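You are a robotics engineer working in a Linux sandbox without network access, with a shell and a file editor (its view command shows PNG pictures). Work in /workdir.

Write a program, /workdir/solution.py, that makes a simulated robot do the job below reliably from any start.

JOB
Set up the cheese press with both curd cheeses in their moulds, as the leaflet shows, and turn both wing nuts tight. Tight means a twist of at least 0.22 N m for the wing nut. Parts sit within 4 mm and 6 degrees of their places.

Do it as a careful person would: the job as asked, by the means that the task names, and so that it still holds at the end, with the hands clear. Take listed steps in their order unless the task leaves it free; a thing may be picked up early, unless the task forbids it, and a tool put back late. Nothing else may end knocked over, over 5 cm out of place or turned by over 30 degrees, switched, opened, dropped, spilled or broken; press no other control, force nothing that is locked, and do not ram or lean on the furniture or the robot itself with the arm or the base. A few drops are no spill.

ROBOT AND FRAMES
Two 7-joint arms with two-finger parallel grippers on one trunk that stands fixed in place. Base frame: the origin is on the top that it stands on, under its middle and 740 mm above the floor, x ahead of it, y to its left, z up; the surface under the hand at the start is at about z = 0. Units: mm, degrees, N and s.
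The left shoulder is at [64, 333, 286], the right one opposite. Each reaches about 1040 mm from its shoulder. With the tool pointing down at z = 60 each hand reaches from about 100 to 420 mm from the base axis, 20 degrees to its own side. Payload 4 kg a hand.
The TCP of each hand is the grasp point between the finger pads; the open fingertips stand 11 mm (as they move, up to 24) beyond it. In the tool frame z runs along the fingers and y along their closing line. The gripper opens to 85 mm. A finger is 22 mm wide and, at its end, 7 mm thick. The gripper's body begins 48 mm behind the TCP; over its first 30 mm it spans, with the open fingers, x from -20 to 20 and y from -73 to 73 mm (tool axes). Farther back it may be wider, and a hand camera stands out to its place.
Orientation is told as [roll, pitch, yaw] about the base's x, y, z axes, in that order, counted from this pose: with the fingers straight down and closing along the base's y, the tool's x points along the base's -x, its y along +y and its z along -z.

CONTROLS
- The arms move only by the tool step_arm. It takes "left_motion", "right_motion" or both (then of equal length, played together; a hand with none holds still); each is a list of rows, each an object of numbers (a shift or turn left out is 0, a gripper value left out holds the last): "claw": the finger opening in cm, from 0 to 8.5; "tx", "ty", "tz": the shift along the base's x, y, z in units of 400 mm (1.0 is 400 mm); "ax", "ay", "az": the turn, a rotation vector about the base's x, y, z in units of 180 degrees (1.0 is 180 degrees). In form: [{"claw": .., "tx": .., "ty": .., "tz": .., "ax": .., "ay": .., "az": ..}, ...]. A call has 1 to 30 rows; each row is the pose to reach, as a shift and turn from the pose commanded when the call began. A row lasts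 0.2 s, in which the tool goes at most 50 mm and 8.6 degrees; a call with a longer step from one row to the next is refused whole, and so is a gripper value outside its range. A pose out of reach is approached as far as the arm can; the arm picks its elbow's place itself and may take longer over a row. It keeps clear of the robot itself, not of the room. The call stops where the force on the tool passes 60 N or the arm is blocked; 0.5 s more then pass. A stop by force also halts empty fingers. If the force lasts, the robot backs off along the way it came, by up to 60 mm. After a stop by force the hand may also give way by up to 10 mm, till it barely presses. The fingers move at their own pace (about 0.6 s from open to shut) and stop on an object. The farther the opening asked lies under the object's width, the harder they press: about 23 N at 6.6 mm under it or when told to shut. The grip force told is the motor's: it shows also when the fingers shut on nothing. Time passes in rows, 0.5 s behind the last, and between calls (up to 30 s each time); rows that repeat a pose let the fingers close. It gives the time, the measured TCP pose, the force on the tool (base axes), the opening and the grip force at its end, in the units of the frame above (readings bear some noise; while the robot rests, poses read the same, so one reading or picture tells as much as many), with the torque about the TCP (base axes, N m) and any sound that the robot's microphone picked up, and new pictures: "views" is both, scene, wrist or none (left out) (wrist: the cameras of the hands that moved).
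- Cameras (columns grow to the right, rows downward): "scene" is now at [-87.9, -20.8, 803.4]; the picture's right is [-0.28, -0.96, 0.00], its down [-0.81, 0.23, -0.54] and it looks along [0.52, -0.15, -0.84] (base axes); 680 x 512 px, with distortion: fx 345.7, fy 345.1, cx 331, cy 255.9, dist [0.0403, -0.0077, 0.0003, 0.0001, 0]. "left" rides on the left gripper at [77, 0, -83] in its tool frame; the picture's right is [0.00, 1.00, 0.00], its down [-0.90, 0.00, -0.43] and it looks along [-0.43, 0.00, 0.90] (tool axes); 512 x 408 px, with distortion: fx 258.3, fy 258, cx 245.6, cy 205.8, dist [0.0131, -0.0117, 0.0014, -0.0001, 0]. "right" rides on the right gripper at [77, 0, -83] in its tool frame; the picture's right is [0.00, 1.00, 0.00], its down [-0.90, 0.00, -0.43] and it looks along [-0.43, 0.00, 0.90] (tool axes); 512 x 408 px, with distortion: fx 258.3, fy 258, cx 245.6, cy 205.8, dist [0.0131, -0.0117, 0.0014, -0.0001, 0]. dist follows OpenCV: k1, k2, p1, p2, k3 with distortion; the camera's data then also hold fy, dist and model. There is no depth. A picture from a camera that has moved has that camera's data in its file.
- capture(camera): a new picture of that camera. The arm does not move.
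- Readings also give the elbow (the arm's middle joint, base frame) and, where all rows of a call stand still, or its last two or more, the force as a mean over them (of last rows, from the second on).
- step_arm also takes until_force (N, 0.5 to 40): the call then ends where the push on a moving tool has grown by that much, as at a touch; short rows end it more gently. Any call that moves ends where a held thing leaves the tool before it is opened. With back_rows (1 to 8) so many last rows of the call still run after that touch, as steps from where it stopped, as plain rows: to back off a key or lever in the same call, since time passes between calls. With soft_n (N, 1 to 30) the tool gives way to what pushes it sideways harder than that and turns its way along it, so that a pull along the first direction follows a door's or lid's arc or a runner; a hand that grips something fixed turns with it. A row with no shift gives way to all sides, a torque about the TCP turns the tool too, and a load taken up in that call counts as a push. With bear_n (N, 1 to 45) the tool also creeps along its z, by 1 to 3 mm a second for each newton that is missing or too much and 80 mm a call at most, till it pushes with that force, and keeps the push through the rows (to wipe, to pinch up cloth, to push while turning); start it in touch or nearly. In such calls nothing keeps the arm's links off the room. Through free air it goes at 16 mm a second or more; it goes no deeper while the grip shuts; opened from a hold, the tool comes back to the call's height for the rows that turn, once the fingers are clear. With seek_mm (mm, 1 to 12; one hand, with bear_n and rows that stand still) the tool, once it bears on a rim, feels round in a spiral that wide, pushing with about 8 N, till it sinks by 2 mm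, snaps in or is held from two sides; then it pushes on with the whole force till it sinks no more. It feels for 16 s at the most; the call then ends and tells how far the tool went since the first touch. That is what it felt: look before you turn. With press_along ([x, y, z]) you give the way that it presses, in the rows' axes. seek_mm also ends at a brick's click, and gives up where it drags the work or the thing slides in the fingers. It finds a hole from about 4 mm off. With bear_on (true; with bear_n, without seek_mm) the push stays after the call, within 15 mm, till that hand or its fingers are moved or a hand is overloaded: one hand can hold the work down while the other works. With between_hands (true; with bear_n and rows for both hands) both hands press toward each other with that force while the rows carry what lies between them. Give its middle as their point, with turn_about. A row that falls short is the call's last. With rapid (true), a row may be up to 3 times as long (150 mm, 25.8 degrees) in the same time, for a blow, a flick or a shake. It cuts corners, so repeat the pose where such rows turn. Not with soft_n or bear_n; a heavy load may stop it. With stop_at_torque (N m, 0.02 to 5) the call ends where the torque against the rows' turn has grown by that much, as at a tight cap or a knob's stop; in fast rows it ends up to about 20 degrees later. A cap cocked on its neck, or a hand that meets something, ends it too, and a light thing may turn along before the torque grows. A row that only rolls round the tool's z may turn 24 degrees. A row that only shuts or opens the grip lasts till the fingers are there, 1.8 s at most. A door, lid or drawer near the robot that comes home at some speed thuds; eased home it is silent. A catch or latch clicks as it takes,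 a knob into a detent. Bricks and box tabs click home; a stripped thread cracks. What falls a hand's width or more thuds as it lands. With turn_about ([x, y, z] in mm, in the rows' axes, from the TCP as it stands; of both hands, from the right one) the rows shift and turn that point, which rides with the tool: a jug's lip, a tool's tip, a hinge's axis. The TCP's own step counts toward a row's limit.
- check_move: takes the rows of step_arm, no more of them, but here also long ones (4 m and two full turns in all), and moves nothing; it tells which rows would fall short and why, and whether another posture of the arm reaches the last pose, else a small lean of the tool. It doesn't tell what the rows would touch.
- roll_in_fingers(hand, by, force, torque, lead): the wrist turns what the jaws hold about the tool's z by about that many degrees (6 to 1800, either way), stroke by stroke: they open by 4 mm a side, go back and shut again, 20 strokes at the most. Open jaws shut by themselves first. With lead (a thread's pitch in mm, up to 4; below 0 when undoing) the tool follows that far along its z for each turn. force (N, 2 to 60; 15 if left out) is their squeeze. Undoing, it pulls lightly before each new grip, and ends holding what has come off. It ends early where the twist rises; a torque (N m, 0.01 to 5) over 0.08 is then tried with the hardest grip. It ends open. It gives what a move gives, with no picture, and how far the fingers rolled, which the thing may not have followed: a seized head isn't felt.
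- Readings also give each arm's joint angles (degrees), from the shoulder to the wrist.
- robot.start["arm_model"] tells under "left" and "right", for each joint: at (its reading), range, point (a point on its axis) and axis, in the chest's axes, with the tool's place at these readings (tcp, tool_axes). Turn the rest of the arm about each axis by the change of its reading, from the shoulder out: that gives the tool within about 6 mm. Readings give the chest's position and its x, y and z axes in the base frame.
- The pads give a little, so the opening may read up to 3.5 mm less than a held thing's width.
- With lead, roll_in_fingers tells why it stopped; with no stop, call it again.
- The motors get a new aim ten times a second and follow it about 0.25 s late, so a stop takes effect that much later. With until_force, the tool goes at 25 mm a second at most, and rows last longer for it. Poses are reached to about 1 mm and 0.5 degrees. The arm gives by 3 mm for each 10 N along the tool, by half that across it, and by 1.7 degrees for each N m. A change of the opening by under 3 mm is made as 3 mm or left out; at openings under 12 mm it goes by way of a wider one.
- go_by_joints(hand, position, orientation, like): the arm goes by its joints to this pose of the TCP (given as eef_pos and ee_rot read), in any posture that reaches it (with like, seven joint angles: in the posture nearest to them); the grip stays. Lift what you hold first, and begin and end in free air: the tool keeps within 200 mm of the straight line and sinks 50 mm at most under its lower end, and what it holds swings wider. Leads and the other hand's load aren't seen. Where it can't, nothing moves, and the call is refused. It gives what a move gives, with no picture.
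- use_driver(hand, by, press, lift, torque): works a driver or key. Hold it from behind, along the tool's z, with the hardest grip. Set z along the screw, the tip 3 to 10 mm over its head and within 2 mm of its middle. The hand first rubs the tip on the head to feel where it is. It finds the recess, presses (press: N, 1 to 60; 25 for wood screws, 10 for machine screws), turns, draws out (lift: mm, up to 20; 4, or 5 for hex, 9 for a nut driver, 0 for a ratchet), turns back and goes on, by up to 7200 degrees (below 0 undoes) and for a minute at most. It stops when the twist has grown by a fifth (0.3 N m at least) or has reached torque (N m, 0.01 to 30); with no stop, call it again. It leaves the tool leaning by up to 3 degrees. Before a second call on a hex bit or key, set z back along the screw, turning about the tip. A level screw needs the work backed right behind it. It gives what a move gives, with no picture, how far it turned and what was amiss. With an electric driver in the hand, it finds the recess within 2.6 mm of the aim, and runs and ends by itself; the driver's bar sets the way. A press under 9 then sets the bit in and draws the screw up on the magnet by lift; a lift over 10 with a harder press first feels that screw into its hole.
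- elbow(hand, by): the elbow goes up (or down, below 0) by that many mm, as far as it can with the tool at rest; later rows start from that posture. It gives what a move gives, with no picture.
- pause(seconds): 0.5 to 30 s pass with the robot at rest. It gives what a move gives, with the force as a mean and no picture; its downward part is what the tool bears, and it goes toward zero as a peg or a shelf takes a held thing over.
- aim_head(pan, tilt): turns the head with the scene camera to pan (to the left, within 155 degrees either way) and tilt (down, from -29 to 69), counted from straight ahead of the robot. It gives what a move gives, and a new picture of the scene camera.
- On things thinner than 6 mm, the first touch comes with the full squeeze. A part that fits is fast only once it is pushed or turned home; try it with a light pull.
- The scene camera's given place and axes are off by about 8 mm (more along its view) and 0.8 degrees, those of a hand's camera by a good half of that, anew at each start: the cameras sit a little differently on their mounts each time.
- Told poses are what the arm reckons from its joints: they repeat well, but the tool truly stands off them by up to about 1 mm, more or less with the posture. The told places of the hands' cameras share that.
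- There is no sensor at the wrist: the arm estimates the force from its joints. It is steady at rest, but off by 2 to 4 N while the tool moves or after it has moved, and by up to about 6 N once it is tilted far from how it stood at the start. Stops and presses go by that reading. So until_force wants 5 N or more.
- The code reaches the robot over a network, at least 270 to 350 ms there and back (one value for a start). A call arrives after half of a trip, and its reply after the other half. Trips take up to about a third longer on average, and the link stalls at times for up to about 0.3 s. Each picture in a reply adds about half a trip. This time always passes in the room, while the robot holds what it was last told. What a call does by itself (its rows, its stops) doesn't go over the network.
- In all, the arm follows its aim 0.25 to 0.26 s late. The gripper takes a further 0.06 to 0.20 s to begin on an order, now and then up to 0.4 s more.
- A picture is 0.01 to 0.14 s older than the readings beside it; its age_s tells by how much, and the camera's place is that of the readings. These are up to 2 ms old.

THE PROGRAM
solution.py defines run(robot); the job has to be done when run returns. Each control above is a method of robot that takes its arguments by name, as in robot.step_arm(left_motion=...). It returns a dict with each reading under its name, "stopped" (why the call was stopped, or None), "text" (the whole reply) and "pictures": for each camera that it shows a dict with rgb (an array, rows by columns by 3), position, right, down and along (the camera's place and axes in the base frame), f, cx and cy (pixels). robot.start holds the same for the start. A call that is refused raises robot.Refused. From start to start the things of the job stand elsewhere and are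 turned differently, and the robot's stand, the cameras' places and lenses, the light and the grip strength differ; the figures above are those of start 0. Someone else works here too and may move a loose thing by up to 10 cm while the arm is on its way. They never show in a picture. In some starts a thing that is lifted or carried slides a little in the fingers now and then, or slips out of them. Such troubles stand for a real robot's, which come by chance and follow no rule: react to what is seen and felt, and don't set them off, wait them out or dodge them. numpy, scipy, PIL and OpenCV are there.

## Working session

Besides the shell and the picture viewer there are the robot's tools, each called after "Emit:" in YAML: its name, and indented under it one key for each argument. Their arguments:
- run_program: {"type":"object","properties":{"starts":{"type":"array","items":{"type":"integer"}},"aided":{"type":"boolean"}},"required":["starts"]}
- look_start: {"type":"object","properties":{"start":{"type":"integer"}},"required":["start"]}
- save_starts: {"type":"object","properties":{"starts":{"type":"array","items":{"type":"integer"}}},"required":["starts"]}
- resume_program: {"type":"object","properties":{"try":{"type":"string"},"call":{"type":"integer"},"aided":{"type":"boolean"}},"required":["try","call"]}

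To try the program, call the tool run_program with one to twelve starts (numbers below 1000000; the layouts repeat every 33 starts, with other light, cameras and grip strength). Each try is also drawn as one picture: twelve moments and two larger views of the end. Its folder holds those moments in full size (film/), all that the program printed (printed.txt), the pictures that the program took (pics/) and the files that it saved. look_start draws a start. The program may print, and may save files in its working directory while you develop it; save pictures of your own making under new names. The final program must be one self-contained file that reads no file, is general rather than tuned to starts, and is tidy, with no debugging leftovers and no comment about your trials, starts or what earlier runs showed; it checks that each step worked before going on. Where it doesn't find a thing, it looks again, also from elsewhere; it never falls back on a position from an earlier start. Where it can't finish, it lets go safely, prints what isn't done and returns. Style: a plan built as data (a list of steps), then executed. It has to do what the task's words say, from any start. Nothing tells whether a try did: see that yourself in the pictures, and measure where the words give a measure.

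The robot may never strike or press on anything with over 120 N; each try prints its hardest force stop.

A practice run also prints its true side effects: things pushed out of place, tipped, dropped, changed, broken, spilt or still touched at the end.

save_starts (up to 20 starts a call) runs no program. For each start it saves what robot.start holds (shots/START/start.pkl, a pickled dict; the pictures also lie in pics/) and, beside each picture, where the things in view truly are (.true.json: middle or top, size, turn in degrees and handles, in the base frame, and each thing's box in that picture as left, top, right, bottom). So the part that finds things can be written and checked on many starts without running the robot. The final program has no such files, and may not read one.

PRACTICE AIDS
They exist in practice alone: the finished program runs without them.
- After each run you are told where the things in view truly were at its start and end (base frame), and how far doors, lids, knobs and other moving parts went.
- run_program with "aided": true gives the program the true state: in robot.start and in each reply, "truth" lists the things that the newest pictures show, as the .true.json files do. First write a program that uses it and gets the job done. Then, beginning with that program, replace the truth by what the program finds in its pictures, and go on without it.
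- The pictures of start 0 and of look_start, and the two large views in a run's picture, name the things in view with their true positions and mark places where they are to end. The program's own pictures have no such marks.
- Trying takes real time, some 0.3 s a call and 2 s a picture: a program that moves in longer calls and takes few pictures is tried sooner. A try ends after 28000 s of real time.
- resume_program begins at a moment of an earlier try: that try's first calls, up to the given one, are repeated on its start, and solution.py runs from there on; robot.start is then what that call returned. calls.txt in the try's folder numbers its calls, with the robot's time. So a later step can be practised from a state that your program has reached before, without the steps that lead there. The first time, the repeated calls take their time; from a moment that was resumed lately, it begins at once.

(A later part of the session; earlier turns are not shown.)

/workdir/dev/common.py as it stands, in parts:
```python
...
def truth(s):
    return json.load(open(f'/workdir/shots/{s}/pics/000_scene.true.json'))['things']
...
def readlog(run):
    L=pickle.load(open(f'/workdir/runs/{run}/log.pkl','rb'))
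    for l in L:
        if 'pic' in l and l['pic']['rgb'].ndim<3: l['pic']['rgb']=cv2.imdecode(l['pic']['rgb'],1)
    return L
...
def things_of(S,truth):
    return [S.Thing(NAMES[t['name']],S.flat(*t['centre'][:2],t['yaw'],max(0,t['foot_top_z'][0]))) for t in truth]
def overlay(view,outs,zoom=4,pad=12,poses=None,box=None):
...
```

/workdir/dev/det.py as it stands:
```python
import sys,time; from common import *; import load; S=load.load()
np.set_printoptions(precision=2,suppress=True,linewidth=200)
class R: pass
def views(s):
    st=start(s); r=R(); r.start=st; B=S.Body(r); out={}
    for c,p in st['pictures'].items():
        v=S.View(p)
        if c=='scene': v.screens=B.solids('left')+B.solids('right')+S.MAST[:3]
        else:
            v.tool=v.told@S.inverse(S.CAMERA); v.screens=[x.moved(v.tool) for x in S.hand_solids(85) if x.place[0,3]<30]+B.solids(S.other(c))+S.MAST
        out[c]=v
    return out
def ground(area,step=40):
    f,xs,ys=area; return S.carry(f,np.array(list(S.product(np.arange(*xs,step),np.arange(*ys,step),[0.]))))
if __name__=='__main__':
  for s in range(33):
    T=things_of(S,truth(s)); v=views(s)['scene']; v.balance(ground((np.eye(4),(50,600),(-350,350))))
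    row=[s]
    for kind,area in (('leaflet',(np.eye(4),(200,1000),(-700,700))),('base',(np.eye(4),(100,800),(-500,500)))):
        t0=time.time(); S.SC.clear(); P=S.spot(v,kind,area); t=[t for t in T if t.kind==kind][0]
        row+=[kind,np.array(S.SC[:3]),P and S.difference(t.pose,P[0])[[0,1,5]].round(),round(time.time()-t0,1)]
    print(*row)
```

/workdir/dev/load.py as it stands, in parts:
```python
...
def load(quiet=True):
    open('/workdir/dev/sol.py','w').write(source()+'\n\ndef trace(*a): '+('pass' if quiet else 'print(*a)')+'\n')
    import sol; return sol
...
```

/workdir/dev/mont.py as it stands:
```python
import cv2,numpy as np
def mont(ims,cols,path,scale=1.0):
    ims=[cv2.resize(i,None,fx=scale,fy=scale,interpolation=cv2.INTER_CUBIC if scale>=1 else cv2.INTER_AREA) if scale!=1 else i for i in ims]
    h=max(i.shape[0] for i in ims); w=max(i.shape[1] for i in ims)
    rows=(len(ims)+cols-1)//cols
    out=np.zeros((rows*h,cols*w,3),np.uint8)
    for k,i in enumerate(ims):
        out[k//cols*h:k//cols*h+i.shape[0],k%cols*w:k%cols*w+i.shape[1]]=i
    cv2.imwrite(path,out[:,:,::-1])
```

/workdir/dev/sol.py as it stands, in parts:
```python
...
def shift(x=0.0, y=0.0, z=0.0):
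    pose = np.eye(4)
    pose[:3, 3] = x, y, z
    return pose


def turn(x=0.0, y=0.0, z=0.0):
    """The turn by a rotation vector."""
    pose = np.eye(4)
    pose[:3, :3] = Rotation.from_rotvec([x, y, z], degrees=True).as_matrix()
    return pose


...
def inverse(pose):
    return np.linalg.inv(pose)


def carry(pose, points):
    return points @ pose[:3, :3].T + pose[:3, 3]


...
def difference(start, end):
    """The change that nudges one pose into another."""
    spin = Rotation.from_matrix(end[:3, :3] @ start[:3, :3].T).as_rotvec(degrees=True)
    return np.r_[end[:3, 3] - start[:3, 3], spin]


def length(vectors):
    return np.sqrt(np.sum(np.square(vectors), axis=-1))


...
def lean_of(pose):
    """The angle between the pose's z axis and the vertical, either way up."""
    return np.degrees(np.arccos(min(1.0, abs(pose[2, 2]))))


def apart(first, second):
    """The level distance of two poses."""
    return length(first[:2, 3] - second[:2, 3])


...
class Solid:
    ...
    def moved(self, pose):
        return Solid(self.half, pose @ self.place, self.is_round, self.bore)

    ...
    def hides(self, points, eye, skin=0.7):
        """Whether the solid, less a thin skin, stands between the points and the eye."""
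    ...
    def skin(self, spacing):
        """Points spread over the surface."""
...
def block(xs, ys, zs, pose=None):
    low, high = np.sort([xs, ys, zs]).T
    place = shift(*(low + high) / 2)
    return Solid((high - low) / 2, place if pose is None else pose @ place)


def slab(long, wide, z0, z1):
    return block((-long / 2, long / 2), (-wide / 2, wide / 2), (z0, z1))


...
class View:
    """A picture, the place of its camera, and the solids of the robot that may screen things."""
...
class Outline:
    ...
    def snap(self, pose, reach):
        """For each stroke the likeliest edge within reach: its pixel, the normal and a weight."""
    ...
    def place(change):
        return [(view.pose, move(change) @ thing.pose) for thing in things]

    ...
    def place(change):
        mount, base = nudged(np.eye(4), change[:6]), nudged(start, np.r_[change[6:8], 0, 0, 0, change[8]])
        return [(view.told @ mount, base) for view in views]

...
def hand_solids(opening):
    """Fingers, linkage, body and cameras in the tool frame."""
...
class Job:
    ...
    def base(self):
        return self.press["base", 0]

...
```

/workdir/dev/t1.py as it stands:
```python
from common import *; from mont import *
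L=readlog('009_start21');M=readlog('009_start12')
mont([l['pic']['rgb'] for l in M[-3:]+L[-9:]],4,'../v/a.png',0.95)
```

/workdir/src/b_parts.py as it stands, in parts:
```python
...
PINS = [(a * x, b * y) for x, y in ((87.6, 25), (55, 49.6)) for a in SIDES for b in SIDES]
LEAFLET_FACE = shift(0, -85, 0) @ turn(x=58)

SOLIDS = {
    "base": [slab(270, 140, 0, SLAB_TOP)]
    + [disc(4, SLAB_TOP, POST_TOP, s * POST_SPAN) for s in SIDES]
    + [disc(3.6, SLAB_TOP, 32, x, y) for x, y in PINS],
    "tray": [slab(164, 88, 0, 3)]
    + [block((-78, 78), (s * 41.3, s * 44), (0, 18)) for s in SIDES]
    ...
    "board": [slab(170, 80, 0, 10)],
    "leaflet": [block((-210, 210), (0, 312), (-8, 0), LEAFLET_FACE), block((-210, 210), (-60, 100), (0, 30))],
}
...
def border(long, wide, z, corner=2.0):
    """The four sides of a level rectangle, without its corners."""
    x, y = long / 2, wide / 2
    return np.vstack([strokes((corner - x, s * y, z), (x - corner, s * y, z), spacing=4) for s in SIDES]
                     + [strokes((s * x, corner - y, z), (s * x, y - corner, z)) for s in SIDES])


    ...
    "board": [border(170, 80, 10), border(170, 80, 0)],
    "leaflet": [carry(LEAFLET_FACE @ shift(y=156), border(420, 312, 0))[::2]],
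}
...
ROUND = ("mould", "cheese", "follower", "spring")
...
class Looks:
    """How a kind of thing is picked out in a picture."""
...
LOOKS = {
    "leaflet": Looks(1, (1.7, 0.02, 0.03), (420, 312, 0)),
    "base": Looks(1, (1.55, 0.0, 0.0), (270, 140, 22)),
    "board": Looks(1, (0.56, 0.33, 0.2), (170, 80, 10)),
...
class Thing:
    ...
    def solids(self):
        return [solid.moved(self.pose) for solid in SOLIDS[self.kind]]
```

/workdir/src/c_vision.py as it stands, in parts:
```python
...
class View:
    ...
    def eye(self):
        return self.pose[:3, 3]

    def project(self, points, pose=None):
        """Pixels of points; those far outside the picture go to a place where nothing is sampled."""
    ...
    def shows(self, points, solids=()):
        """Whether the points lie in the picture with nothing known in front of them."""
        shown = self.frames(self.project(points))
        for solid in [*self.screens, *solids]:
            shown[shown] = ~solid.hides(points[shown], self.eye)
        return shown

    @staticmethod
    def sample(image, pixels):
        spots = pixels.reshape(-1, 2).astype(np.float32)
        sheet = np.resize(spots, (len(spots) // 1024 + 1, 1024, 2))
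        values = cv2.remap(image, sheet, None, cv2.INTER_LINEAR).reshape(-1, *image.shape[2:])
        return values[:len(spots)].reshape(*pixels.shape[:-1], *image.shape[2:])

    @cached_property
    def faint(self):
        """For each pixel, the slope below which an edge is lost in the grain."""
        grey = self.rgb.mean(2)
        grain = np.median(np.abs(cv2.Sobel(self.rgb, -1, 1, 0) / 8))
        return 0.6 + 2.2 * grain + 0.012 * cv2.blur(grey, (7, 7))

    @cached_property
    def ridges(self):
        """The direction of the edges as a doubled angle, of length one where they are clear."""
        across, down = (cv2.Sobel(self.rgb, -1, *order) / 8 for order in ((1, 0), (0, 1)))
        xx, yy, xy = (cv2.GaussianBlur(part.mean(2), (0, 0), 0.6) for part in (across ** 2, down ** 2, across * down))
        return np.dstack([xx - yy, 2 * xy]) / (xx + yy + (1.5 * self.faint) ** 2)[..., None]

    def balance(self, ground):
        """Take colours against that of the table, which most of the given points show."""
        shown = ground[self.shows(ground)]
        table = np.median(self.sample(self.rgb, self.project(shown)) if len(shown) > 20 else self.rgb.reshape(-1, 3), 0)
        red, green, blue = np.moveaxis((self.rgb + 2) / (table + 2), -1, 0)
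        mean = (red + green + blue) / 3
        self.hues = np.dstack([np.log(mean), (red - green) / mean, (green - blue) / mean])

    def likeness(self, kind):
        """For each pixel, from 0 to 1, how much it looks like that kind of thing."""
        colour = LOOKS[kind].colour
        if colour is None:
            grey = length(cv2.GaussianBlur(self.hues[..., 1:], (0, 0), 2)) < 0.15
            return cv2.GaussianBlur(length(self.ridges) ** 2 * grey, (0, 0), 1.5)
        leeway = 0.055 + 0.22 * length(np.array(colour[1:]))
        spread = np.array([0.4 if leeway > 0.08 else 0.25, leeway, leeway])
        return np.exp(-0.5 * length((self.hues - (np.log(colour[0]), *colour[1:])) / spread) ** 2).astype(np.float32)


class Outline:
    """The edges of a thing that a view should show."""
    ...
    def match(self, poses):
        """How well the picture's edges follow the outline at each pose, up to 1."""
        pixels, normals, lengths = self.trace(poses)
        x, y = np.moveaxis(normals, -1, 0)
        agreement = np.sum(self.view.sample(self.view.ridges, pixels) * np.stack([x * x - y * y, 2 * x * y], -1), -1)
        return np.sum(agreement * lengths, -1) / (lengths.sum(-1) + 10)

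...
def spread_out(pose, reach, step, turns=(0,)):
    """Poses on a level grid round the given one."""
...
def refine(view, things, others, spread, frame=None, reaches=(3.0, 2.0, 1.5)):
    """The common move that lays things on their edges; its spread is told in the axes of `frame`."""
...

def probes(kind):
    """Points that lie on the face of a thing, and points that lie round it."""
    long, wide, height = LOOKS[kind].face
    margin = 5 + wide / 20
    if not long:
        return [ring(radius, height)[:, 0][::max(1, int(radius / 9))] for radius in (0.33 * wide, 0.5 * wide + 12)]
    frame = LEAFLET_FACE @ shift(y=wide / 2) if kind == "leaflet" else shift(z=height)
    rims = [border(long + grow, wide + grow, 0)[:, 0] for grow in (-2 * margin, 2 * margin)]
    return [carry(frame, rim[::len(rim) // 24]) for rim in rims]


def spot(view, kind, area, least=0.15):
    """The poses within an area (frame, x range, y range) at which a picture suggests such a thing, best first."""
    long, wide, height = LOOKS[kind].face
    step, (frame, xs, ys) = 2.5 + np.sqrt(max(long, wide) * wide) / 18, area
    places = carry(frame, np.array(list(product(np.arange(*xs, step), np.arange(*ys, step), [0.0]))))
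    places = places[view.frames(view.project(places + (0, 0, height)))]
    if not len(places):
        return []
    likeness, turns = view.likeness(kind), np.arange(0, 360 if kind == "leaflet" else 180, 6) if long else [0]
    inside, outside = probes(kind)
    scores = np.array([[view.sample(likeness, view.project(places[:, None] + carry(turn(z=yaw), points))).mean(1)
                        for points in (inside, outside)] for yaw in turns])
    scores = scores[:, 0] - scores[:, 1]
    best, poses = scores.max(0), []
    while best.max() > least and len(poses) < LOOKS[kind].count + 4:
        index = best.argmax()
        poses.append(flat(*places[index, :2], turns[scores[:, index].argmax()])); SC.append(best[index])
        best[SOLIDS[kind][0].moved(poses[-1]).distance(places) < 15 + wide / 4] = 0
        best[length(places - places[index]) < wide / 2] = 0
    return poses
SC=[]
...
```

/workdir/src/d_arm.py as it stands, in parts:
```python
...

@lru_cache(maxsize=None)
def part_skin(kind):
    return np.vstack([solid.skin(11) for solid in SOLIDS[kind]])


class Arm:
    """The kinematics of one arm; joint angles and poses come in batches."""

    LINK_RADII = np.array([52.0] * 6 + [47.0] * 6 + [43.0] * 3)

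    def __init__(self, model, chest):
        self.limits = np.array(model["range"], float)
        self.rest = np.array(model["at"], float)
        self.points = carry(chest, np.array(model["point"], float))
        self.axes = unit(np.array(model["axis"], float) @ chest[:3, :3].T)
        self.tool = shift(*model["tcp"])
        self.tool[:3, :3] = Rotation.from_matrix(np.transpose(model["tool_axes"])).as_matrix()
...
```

```bash
cd /workdir; python3 - <<'E'
s=open('src/c_vision.py').read()
s=s.replace('''    def balance(self, ground):''','''    @cached_property
    def screened(self):
        """For each pixel, whether the robot stands in its way."""
        rows, columns = self.rgb.shape[:2]
        pixels = np.mgrid[3:rows:6, 3:columns:6][::-1].transpose(1, 2, 0)
        rays = np.c_[((pixels - self.centre) / self.focal).reshape(-1, 2), np.ones(pixels[..., 0].size)]
        far = carry(self.pose, 1500 * rays)
        hidden = np.any([solid.hides(far, self.eye) for solid in self.screens], 0).reshape(pixels.shape[:2])
        return cv2.resize(hidden.astype(np.float32), (columns, rows)) > 0.3

    def balance(self, ground):''')
s=s.replace('''            return cv2.GaussianBlur(length(self.ridges) ** 2 * grey, (0, 0), 1.5)
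        leeway = 0.055 + 0.22 * length(np.array(colour[1:]))
        spread = np.array([0.4 if leeway > 0.08 else 0.25, leeway, leeway])
        return np.exp(-0.5 * length((self.hues - (np.log(colour[0]), *colour[1:])) / spread) ** 2).astype(np.float32)
''','''            likeness = cv2.GaussianBlur(length(self.ridges) ** 2 * grey, (0, 0), 1.5)
        else:
            leeway = 0.055 + 0.22 * length(np.array(colour[1:]))
            spread = np.array([0.4 if leeway > 0.08 else 0.3, leeway, leeway])
            likeness = np.exp(-0.5 * length((self.hues - (np.log(colour[0]), *colour[1:])) / spread) ** 2)
        return np.where(self.screened, 0.2, likeness).astype(np.float32)
''')
open('src/c_vision.py','w').write(s)
E
cat > dev/t2.py <<'E'
from det import *
from mont import mont
ims=[]
for s in range(33):
    T=things_of(S,truth(s)); v=views(s)['scene']; v.balance(ground((np.eye(4),(50,600),(-350,350))))
    t=[t for t in T if t.kind=='leaflet'][0]
    o=S.Outline(v,t); P=S.spread_out(t.pose,24,3,(-2,0,2)); f=S.Thing('leaflet',P[o.match(P).argmax()])
    f.pose=S.refine(v,[f],[],(10,10,10,1,1,2))@f.pose; o=S.Outline(v,f)
    i,u=[S.carry(f.pose,p) for p in S.probes('leaflet')]
    print(s,round(o.match(f.pose),2),S.difference(t.pose,f.pose).round(),*[np.median(v.sample(v.hues,v.project(p[v.shows(p)])),0) for p in (i,u)])
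    if s in (1,15,23,28,16,13): ims.append(overlay(v,[o],zoom=420))
mont(ims,3,'../v/a.png')
E
cd dev; python3 t2.py
```

```text
0 0.72 [-9. 13.  0. -0. -0. -3.] [0.19 0.   0.01] [-0.24  0.03  0.08]
1 0.71 [-6. 11. -2. -0. -0. -2.] [ 0.23 -0.01  0.01] [-0.16  0.02  0.04]
2 0.72 [-4. 18. -2. -0. -0.  1.] [0.13 0.03 0.04] [-0.4   0.06  0.05]
3 0.75 [  8.   9. -10.  -0.  -0.   0.] [ 0.39 -0.02 -0.01] [-0.11 -0.    0.02]
4 0.57 [-12.  -3.   6.  -0.  -0.  -1.] [ 0.28 -0.    0.01] [-0.2   0.03  0.04]
5 0.68 [-23.  17.  -2.  -1.   0.   1.] [ 0.62 -0.05  0.  ] [-0.12 -0.01  0.04]
6 0.67 [ 9. -4. -2. -0. -0. -2.] [ 0.49 -0.01  0.01] [-0.13  0.02  0.03]
7 0.69 [-3. 23. 10. -0. -1. -0.] [ 0.37 -0.02 -0.01] [-0.19  0.01  0.07]
8 0.65 [-19.  -7.  -2.   0.  -0.  -1.] [ 0.44 -0.02 -0.  ] [-0.11  0.01  0.04]
9 0.74 [-28.   9.  -4.  -0.  -0.  -1.] [ 0.49 -0.01 -0.01] [-0.11  0.02  0.07]
10 0.77 [  0. -11.  -5.  -0.  -0.  -2.] [0.26 0.01 0.05] [-0.17  0.05  0.08]
11 0.72 [10. -3. -4. -0. -0.  1.] [ 0.43 -0.01  0.04] [-0.25  0.02  0.13]
12 0.68 [-18.  -5.  -3.  -0.  -0.   0.] [ 0.4  -0.01  0.02] [-0.1   0.02  0.06]
13 0.73 [ -9. -11.   5.   0.  -1.   0.] [ 0.39 -0.01  0.01] [-0.13  0.01  0.02]
14 0.61 [ 1. 13.  2.  1.  0. -0.] [ 0.33 -0.02  0.  ] [-0.25  0.    0.03]
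15 0.8 [-17.  -2.  -3.  -0.  -0.  -1.] [ 0.27 -0.01  0.  ] [-0.2   0.02  0.03]
16 0.59 [ -9. -16.  -2.   0.   0.   0.] [ 0.28 -0.01  0.03] [-0.2   0.01  0.04]
17 0.71 [-16.  13.  -1.  -0.  -0.   1.] [ 0.46 -0.02  0.01] [-0.16  0.02  0.05]
18 0.69 [-24.  -3.  -5.  -0.  -0.  -0.] [ 0.3  -0.01  0.01] [-0.1   0.01  0.03]
19 0.68 [ 3.  4. -3.  0. -0. -2.] [0.24 0.   0.  ] [-0.13  0.03  0.06]
20 0.68 [-15.   4.  -3.  -0.  -0.  -2.] [0.33 0.   0.02] [-0.21  0.04  0.06]
21 0.68 [-18.   5.  -3.  -0.  -0.   0.] [ 0.36 -0.02 -0.02] [-0.11  0.01  0.06]
22 0.74 [ 17. -15.  -7.   0.  -0.  -1.] [ 0.27 -0.    0.01] [-0.19  0.04  0.07]
23 0.69 [-9. 10.  9. -0. -1.  1.] [0.2  0.   0.02] [-0.29  0.03  0.06]
24 0.75 [-8. 23. -5.  0. -0.  2.] [ 0.5  -0.01  0.  ] [-0.18  0.02  0.05]
25 0.67 [-27. -13.  -3.  -0.  -0.  -1.] [ 0.43 -0.01  0.  ] [-0.19  0.03  0.06]
26 0.72 [-6. 16.  1.  0. -1.  2.] [ 0.3  -0.01  0.  ] [-0.3   0.04  0.07]
27 0.8 [  6. -24.  -7.  -0.  -0.   0.] [ 0.3  -0.01  0.02] [-0.14  0.03  0.06]
28 0.54 [-28. -13.  -2.  -0.  -0.  -0.] [0.07 0.01 0.02] [-0.39  0.03  0.03]
29 0.64 [ 8. 27.  0. -0. -0.  3.] [ 0.55 -0.01  0.02] [-0.17  0.02  0.1 ]
30 0.75 [ 37. -13.  -9.  -0.  -0.   1.] [0.32 0.   0.03] [-0.14  0.02  0.05]
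31 0.67 [-2. 18. -1.  0. -0.  2.] [ 0.51 -0.04 -0.02] [-0.08 -0.01  0.04]
32 0.57 [-7. 11. -8.  0. -0. -0.] [ 0.31 -0.    0.03] [-0.23  0.04  0.11]
```

View /workdir/v/a.png

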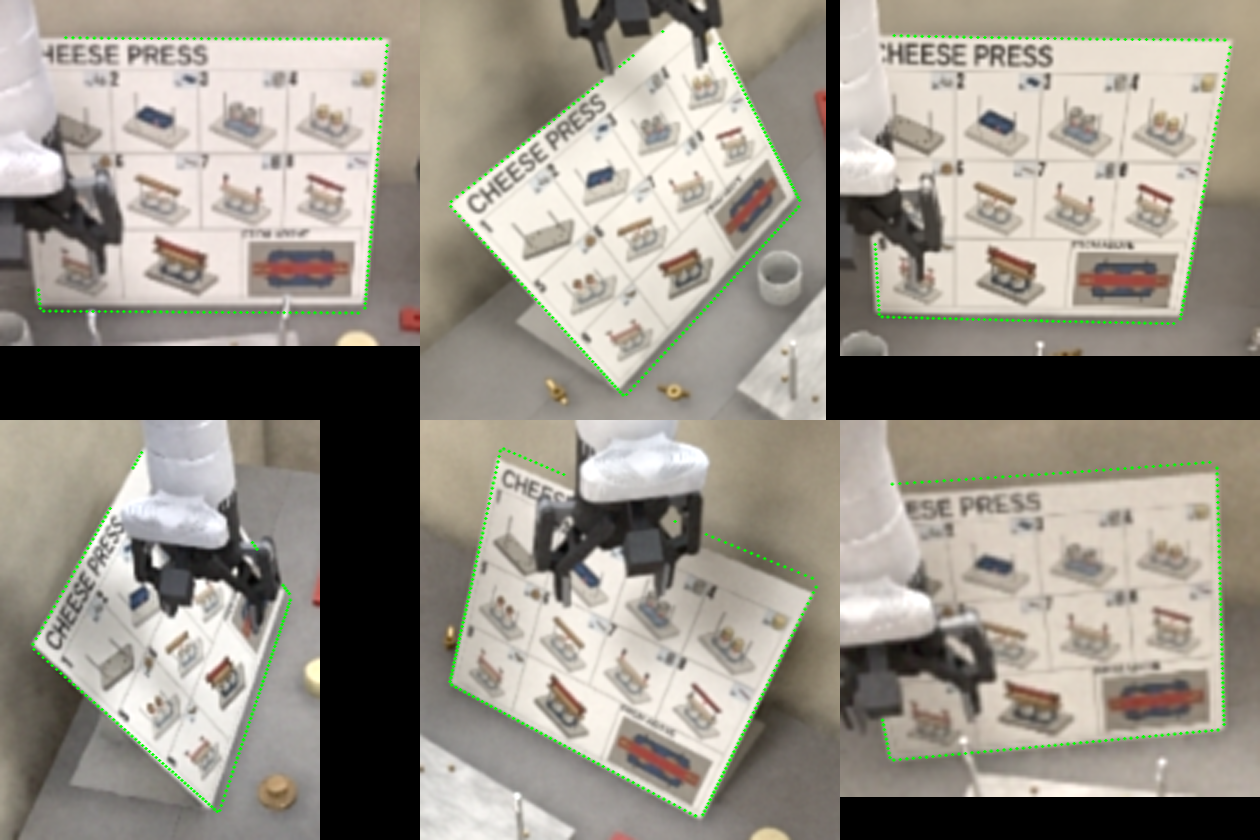

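```bash
cd /workdir/dev; cat > t3.py <<'E'
from det import *
from scipy.optimize import minimize
data=[]
for run in ('009_start12','009_start21','009_start27'):
    L=readlog(run); mounts={l['hand']:l['mount'] for l in L}
    for l in L:
        if l['held']: continue
        v=S.View(l['pic'],mounts[l['hand']]); tool=v.told@S.inverse(S.CAMERA)
        v.screens=[x.moved(tool) for x in S.hand_solids(85) if x.place[0,3]<30]
        t=S.Thing('leaflet',[p for k,p in l['things'] if k=='leaflet'][0]); o=S.Outline(v,t)
        if len(o.points)>50: data.append((v,t))
print(len(data))
def edges(p): return S.carry(S.shift(0,p[0],p[1])@S.turn(x=p[2])@S.shift(y=p[3]/2),S.border(p[4],p[3],0))[::2]
p=np.array([-85,0,58,312,420.])
e0=edges(p); n=len(e0)
def ed(p):
    loc=S.border(420,312,0)[::2]*[p[4]/420,p[3]/312,1]
    return S.carry(S.shift(0,p[0],p[1])@S.turn(x=p[2])@S.shift(y=p[3]/2),loc)
vis=[v.shows(S.carry(t.pose,e0.mean(1))) for v,t in data]
O=[S.Outline(v,t) for v,t in data]
for reach in (10,8,6,4,3,2,2):
    E=[]
    for o,m,(v,t) in zip(O,vis,data): o.strokes=ed(p)[m]; E.append(o.snap(t.pose,reach))
    def res(q):
        e=ed(q).mean(1); return np.concatenate([np.sum((v.project(S.carry(t.pose,e[m]))-px)*nr,1)*w for (v,t),m,(px,nr,w) in zip(data,vis,E)])
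    p=S.least_squares(res,p,loss='cauchy',f_scale=reach/4).x; print(p,np.median(np.abs(res(p))))
E
python3 t3.py; python3 -c "
import sys; sys.path.insert(0,'.')
from common import *
print([t for t in truth(0) if 'leaf' in t['name']])"
```

```text
13
[  -84.4     -5.13   236.9  12139.62   427.63] 0.9736695637280759
[   -86.88     -4.83    236.57 153183.41    414.84] 0.5706031325659039
[    -90.04      -2.18     236.47 4075241.8     -193.54] 0.37215000353531236
[    -89.99      -1.71     234.28 4075241.8     -206.47] 0.2182628515305597
[    -88.53      -2.98     233.95 8150483.61    -226.59] 0.20431172995029054
[    -88.37      -2.97     233.2  8150483.61    -228.99] 0.163648627911199
[    -88.36      -2.94     234.52 8150483.61    -229.22] 0.1739718145474056
[{'name': 'cheese press leaflet', 'centre': [746.0, -255.0, 133.0], 'size': [420.0, 193.0, 265.0], 'yaw': -89.0, 'tilt': 0, 'foot_top_z': [0.0, 265.0], 'box': [243, 63, 397, 200]}]
```

```bash
cd /workdir; python3 - <<'E'
s=open('src/b_parts.py').read()
s=s.replace('block((-210, 210), (-60, 100), (0, 30))]','slab(420, 190, 0, 8)]').replace('Looks(1, (1.7, 0.02, 0.03)','Looks(1, (1.45, 0.0, 0.01)')
s=s.replace('LEAFLET_FACE = shift(0, -85, 0) @ turn(x=58)','LEAFLET_FACE = shift(0, -86, 0) @ turn(x=58)').replace('shift(y=156), border(420, 312, 0))','shift(y=153), border(420, 306, 0))').replace('(420, 312, 0)),\n    "base"','(420, 306, 0)),\n    "base"')
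s+='''

@lru_cache(maxsize=None)
def part_skin(kind):
    return np.vstack([solid.skin(11) for solid in SOLIDS[kind]])


def height_of(kind):
    return part_skin(kind)[:, 2].max()


def resting(kind, place, tilt=0.0, floor=0.0):
    """The pose of a part that is tilted about its middle and rests on a floor, over a level pose."""
    pose = turn(y=tilt) @ shift(z=-height_of(kind) / 2)
    return place @ shift(z=floor - carry(pose, part_skin(kind))[:, 2].min()) @ pose
'''
open('src/b_parts.py','w').write(s)
s=open('src/d_arm.py').read()
s=s.replace('''@lru_cache(maxsize=None)
def part_skin(kind):
    return np.vstack([solid.skin(11) for solid in SOLIDS[kind]])


''','')
open('src/d_arm.py','w').write(s)
s=open('src/c_vision.py').read()
s=s.replace('''def probes(kind):''','''def fit(view, kind, guesses, others, reach, twist=3.0):
    """The pose near one of the guesses at which a thing's outline best follows the picture, and how well."""
    found = []
    for guess in guesses:
        spun = kind not in ROUND or lean_of(guess) > 45
        poses = spread_out(guess, reach, max(reach / 9, 1), np.linspace(-twist, twist, 5) if spun else (0,))
        matches = Outline(view, Thing(kind, guess), others).match(poses)
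        found.append((matches.max(), poses[matches.argmax()]))
    results = []
    for _, pose in sorted(found, key=lambda entry: -entry[0])[:3]:
        spun = kind not in ROUND or lean_of(pose) > 45
        spread = (3, 3, 3, 6, 6, 0.01) if kind == "cheese" and not spun else (3, 3, 0.3, 0.01, 0.01, 3 if spun else 0.01)
        pose = refine(view, [Thing(kind, pose)], others, spread, shift(*pose[:3, 3])) @ pose
        results.append((Outline(view, Thing(kind, pose), others).match(pose), pose))
    return max(results, key=lambda entry: entry[0])


def attitudes(kind, place):
    """The ways in which a thing may lie at a place."""
    if kind == "cheese":
        return [place, place @ shift(z=10)] + [resting(kind, place @ turn(z=yaw), 17) for yaw in range(0, 360, 45)]
    if kind == "wing nut":
        return [place @ turn(z=yaw) for yaw in range(0, 180, 30)]
    return [place]


def probes(kind):''')
open('src/c_vision.py','w').write(s)
E
cat > dev/t2.py <<'E'
from det import *
for s in range(33):
    T=things_of(S,truth(s)); v=views(s)['scene']; v.balance(ground((np.eye(4),(50,600),(-350,350))))
    row=[s]
    for kind,area in (('leaflet',(np.eye(4),(200,1000),(-700,700))),('base',(np.eye(4),(100,800),(-500,500)))):
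        t0=time.time(); S.SC.clear(); P=S.spot(v,kind,area); t=[t for t in T if t.kind==kind][0]
        F=[S.fit(v,kind,[p],[],36 if kind=='leaflet' else 18,5) for p in P]; m=np.array([f[0] for f in F]); k=(m+S.SC).argmax()
        row+=[kind,k,np.array(S.SC[:3]),m[:3],S.difference(t.pose,F[k][1])[[0,1,5]].round(),round(time.time()-t0,1)]
    print(*row)
E
cd dev; python3 t2.py
```

```text
0 leaflet 0 [0.54 0.37 0.32] [0.74 0.06 0.66] [ 1.  9. -2.] 0.8 base 0 [0.71 0.47 0.3 ] [0.71 0.36 0.14] [   2.   12. -180.] 2.8
1 leaflet 1 [0.52 0.52 0.33] [0.   0.86 0.36] [ 2. 10. -1.] 0.8 base 0 [0.64 0.41 0.38] [0.69 0.15 0.37] [11. 14. -1.] 2.6
2 leaflet 0 [0.37 0.34 0.27] [0.85 0.24 0.12] [ 2. 15.  1.] 0.8 base 0 [0.59 0.28 0.22] [0.72 0.27 0.28] [12.  2. -0.] 2.9
3 leaflet 0 [0.38 0.29 0.27] [0.73 0.05 0.08] [ 2. 18.  3.] 1.0 base 0 [0.52 0.45 0.43] [0.63 0.33 0.16] [ 4. 12.  0.] 2.8
4 leaflet 0 [0.58 0.36 0.32] [0.85 0.   0.  ] [-14.  -3.  -1.] 0.7 base 0 [0.7  0.55 0.4 ] [0.73 0.3  0.16] [ 1. -2. -0.] 2.8
5 leaflet 1 [0.3  0.25 0.24] [0.11 0.7  0.26] [-33.  26.   1.] 0.9 base 0 [0.44 0.27 0.25] [0.72 0.07 0.17] [ -20.    3. -179.] 2.8
6 leaflet 0 [0.56 0.35 0.31] [0.58 0.63 0.07] [17. -6. -1.] 0.9 base 0 [0.66 0.49 0.42] [0.77 0.26 0.12] [10.  4. -1.] 2.8
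7 leaflet 0 [0.53 0.3  0.29] [0.81 0.18 0.61] [ 1. 22.  1.] 0.8 base 0 [0.65 0.51 0.49] [0.68 0.23 0.33] [  9.  13. 180.] 2.7
8 leaflet 0 [0.51 0.34 0.26] [0.83 0.59 0.  ] [-32.  -6.   1.] 0.7 base 0 [0.61 0.55 0.34] [0.64 0.34 0.2 ] [ -6.  -3. 180.] 2.9
9 leaflet 0 [0.57 0.35 0.33] [0.88 0.18 0.66] [-22.   9.  -0.] 0.8 base 0 [0.7  0.43 0.39] [0.78 0.3  0.2 ] [ -7.   6. 180.] 2.8
10 leaflet 0 [0.46 0.32 0.26] [0.76 0.15 0.01] [  3. -12.  -1.] 1.0 base 0 [0.71 0.34 0.33] [0.72 0.13 0.31] [  8.  -2. 179.] 2.7
11 leaflet 0 [0.48 0.33 0.33] [0.81 0.63 0.51] [ 7. -2.  0.] 0.9 base 0 [0.55 0.39 0.36] [0.69 0.2  0.44] [ 19.  -9. 179.] 2.8
12 leaflet 0 [0.53 0.39 0.26] [0.88 0.   0.18] [-11.  -6.   1.] 0.8 base 0 [0.69 0.4  0.34] [0.77 0.38 0.11] [  6.  -5. 179.] 2.8
13 leaflet 0 [0.57 0.35 0.35] [0.78 0.11 0.11] [ 2. -7. -2.] 0.9 base 0 [0.76 0.47 0.45] [0.7  0.15 0.33] [   8.    4. -180.] 2.9
14 leaflet 0 [0.41 0.36 0.34] [0.77 0.11 0.06] [ 1. 10. -2.] 0.9 base 0 [0.67 0.57 0.46] [0.66 0.35 0.15] [ 6. 13. -0.] 2.7
15 leaflet 0 [0.61 0.49 0.33] [0.87 0.   0.11] [-10.  -2.  -1.] 0.8 base 0 [0.76 0.46 0.44] [0.76 0.41 0.12] [ -4.   3. 180.] 2.8
16 leaflet 1 [0.39 0.38 0.33] [ 0.17  0.77 -0.01] [ -6. -10.   0.] 0.9 base 0 [0.63 0.42 0.25] [0.7  0.3  0.11] [-10.   4.   1.] 2.9
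17 leaflet 0 [0.65 0.32 0.31] [0.86 0.22 0.65] [-7. 11.  1.] 0.9 base 0 [0.73 0.41 0.35] [0.7  0.3  0.16] [   8.    8. -178.] 2.8
18 leaflet 0 [0.54 0.47 0.32] [0.87 0.   0.25] [-20.  -3.  -0.] 0.8 base 0 [0.72 0.54 0.26] [0.73 0.33 0.03] [-3. -4. -0.] 2.8
19 leaflet 0 [0.4  0.3  0.29] [0.63 0.05 0.23] [16.  2. -3.] 0.9 base 0 [0.69 0.4  0.33] [0.73 0.41 0.13] [   5.    8. -180.] 2.6
20 leaflet 0 [0.65 0.38 0.29] [0.85 0.05 0.31] [-8.  4. -2.] 1.0 base 0 [0.74 0.48 0.25] [0.71 0.38 0.11] [ 5.  6. -0.] 2.8
21 leaflet 0 [0.54 0.34 0.32] [0.83 0.   0.06] [-10.   5.   0.] 0.9 base 0 [0.71 0.51 0.29] [0.68 0.36 0.07] [7. 1. 0.] 3.0
22 leaflet 0 [0.51 0.35 0.33] [0.65 0.   0.21] [ 17. -10.  -1.] 0.7 base 0 [0.69 0.51 0.38] [0.7  0.22 0.16] [ 14.  -3. 179.] 2.9
23 leaflet 0 [0.54 0.35 0.32] [0.83 0.11 0.34] [-9. 11.  1.] 0.9 base 0 [0.66 0.56 0.49] [0.69 0.31 0.21] [  -2.   -2. -179.] 2.8
24 leaflet 0 [0.49 0.29 0.27] [0.82 0.13 0.  ] [-9. 22.  1.] 0.8 base 0 [0.59 0.43 0.43] [0.73 0.2  0.28] [-1. 13. -0.] 2.9
25 leaflet 0 [0.66 0.41 0.35] [0.81 0.   0.15] [-21. -14.  -1.] 0.9 base 0 [0.74 0.53 0.41] [0.67 0.33 0.15] [ -5. -12. 179.] 2.9
26 leaflet 0 [0.65 0.31 0.29] [0.82 0.16 0.63] [ 3. 12.  3.] 0.8 base 3 [0.47 0.44 0.35] [0.31 0.22 0.14] [  11.    2. -180.] 2.9
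27 leaflet 0 [0.59 0.49 0.28] [0.76 0.   0.21] [  6. -22.   1.] 0.8 base 0 [0.7  0.49 0.38] [0.71 0.35 0.13] [ -0. -13. 180.] 2.8
28 leaflet 0 [0.35 0.27 0.25] [0.79 0.27 0.2 ] [-40. -11.   0.] 0.8 base 0 [0.74 0.33 0.25] [0.63 0.23 0.31] [-17. -13.  -0.] 2.9
29 leaflet 0 [0.46 0.32 0.31] [0.83 0.65 0.09] [-6. 35.  1.] 0.8 base 0 [0.61 0.46 0.42] [0.68 0.36 0.18] [   3.   15. -179.] 3.0
30 leaflet 0 [0.63 0.39 0.26] [0.71 0.17 0.19] [ 34. -11.   1.] 1.0 base 0 [0.72 0.42 0.37] [0.7  0.35 0.17] [  30.   -6. -180.] 2.7
31 leaflet 2 [0.36 0.34 0.3 ] [0.   0.26 0.59] [30. -0.  7.] 0.9 base 0 [0.64 0.36 0.3 ] [0.73 0.27 0.11] [   9.    3. -179.] 2.9
32 leaflet 0 [0.63 0.4  0.35] [0.67 0.   0.09] [-32.  19.  -1.] 0.9 base 0 [0.69 0.55 0.3 ] [0.63 0.3  0.02] [ -1.  11. 180.] 2.9
```

```bash
cd /workdir; python3 - <<'E'
s=open('src/c_vision.py').read()
s=s.replace('''    likeness, turns = view.likeness(kind), np.arange(0, 360 if kind == "leaflet" else 180, 6) if long else [0]
''','''    likeness, turns = view.likeness(kind), np.arange(-180, 1, 6) if long else [0]
''')
open('src/c_vision.py','w').write(s)
E
cat > dev/t2.py <<'E'
from det import *
import collections
out=[]
for s in range(int(sys.argv[1]),33,2):
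    T=things_of(S,truth(s)); leaf=[t for t in T if t.kind=='leaflet'][0]; base=[t for t in T if t.kind=='base'][0]
    area=(leaf.pose,(-640,640),(-600,110))
    for c,v in views(s).items():
        if c=='scene': continue
        v.screens+=leaf.solids+base.solids[:1]; v.balance(ground(area))
        for kind in list(S.LOOKS)[2:]:
            S.SC.clear(); t0=time.time(); P=S.spot(v,kind,area,0.1); t1=time.time()
            mine=[t for t in T if t.kind==kind]; hit=set()
            for p,sc in zip(P,S.SC):
                m,q=S.fit(v,kind,S.attitudes(kind,p),[],10,12 if kind=='wing nut' else 4)
                d=[S.apart(q,t.pose) for t in mine]; ok=bool(d) and min(d)<22
                if ok: hit.add(int(np.argmin(d)))
                near=min(T,key=lambda t:S.apart(q,t.pose))
                out.append((s,c,kind,ok,sc,m,S.length(q[:3,3]-v.eye),near.kind if S.apart(q,near.pose)<130 else '',v.project(q[:3,3][None])[0]))
            for i,t in enumerate(mine):
                pts=S.carry(t.pose,S.part_skin(kind))
                if i not in hit and v.shows(pts).mean()>0.9: out.append((s,c,kind,'miss',0,0,S.length(t.pose[:3,3]-v.eye),'',v.project(t.pose[:3,3][None])[0]))
pickle.dump(out,open(f'/tmp/det{sys.argv[1]}.pkl','wb'))
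E
cat > dev/t4.py <<'E'
import pickle,numpy as np
np.set_printoptions(precision=2,suppress=True,linewidth=200)
out=sum((pickle.load(open(f'/tmp/det{i}.pkl','rb')) for i in (0,1)),[])
for kind in dict.fromkeys(o[2] for o in out):
    t=np.array([o[4:7] for o in out if o[2]==kind and o[3] is True or o[2]==kind and o[3]==True]); f=[o for o in out if o[2]==kind and o[3]==False]
    print(kind,len(t),'spot',np.percentile(t[:,0],[0,10,50]),'match',np.percentile(t[:,1],[0,10,50]),'miss',[(o[0],o[1][0],int(o[6])) for o in out if o[2]==kind and o[3]=='miss'])
    print('    phantoms',len(f),[(o[0],o[1][0],round(float(o[4]),2),round(float(o[5]),2),o[7]) for o in sorted(f,key=lambda o:-o[5])[:6]])
E
cd dev; time (python3 t2.py 0 & python3 t2.py 1; wait); python3 t4.py
```

```text
board 23 spot [0.24 0.32 0.64] match [0.29 0.51 0.68] miss []
    phantoms 230 [(19, 'l', 0.15, 0.9, 'base'), (32, 'r', 0.12, 0.89, 'base'), (29, 'l', 0.13, 0.89, 'base'), (11, 'r', 0.1, 0.88, ''), (4, 'r', 0.11, 0.86, ''), (19, 'r', 0.15, 0.86, 'base')]
tray 24 spot [0.28 0.43 0.69] match [0.49 0.53 0.69] miss [(2, 'r', 601)]
    phantoms 246 [(25, 'l', 0.17, 0.94, 'base'), (0, 'l', 0.14, 0.9, 'base'), (8, 'l', 0.13, 0.88, 'base'), (25, 'l', 0.17, 0.88, 'base'), (9, 'r', 0.11, 0.82, 'base'), (12, 'r', 0.11, 0.8, '')]
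wooden bar 23 spot [0.36 0.65 0.82] match [0.2  0.68 0.76] miss []
    phantoms 289 [(1, 'r', 0.11, 0.84, 'base'), (10, 'r', 0.1, 0.61, 'leaflet'), (9, 'l', 0.1, 0.6, ''), (29, 'r', 0.51, 0.55, 'cheese'), (9, 'l', 0.1, 0.54, 'wing nut'), (4, 'r', 0.26, 0.51, 'spring')]
red bar 29 spot [0.19 0.34 0.63] match [0.47 0.61 0.73] miss []
    phantoms 205 [(25, 'l', 0.11, 0.94, 'base'), (7, 'l', 0.1, 0.92, ''), (11, 'r', 0.11, 0.88, ''), (1, 'r', 0.12, 0.86, 'base'), (28, 'l', 0.11, 0.85, 'base'), (28, 'r', 0.11, 0.85, 'base')]
cheese 46 spot [0.15 0.55 0.9 ] match [0.12 0.57 0.76] miss []
    phantoms 287 [(11, 'l', 0.44, 0.73, 'follower'), (1, 'l', 0.17, 0.73, 'follower'), (25, 'l', 0.15, 0.71, 'follower'), (32, 'l', 0.17, 0.7, 'follower'), (17, 'l', 0.17, 0.68, 'follower'), (26, 'l', 0.17, 0.67, 'follower')]
follower 63 spot [0.18 0.54 0.85] match [-0.01  0.47  0.6 ] miss []
    phantoms 322 [(2, 'r', 0.3, 0.62, 'cheese'), (26, 'r', 0.2, 0.62, 'cheese'), (25, 'r', 0.21, 0.61, 'cheese'), (29, 'r', 0.22, 0.61, 'cheese'), (1, 'r', 0.16, 0.59, 'cheese'), (7, 'r', 0.18, 0.57, 'cheese')]
mould 73 spot [0.15 0.26 0.37] match [0.08 0.59 0.73] miss []
    phantoms 323 [(30, 'r', 0.13, 0.66, ''), (25, 'r', 0.19, 0.62, ''), (17, 'l', 0.18, 0.58, ''), (12, 'l', 0.18, 0.58, 'follower'), (4, 'r', 0.17, 0.57, ''), (11, 'r', 0.13, 0.56, '')]
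wing nut 69 spot [0.2  0.38 0.65] match [0.21 0.36 0.49] miss []
    phantoms 327 [(32, 'r', 0.15, 0.53, 'mould'), (9, 'r', 0.14, 0.49, 'base'), (30, 'r', 0.17, 0.47, 'board'), (10, 'l', 0.14, 0.46, 'red bar'), (29, 'l', 0.15, 0.45, 'base'), (25, 'l', 0.13, 0.42, 'cheese')]
spring 33 spot [0.36 0.4  0.48] match [0.23 0.3  0.42] miss [(0, 'l', 631), (16, 'r', 539), (13, 'r', 496), (19, 'l', 427)]
    phantoms 363 [(32, 'r', 0.36, 0.52, ''), (32, 'r', 0.32, 0.52, ''), (25, 'r', 0.29, 0.49, ''), (4, 'r', 0.65, 0.47, 'mould'), (1, 'l', 0.46, 0.45, 'cheese'), (4, 'r', 0.28, 0.44, '')]
real	4m36.804s
user	8m41.876s
sys	0m10.852s
```

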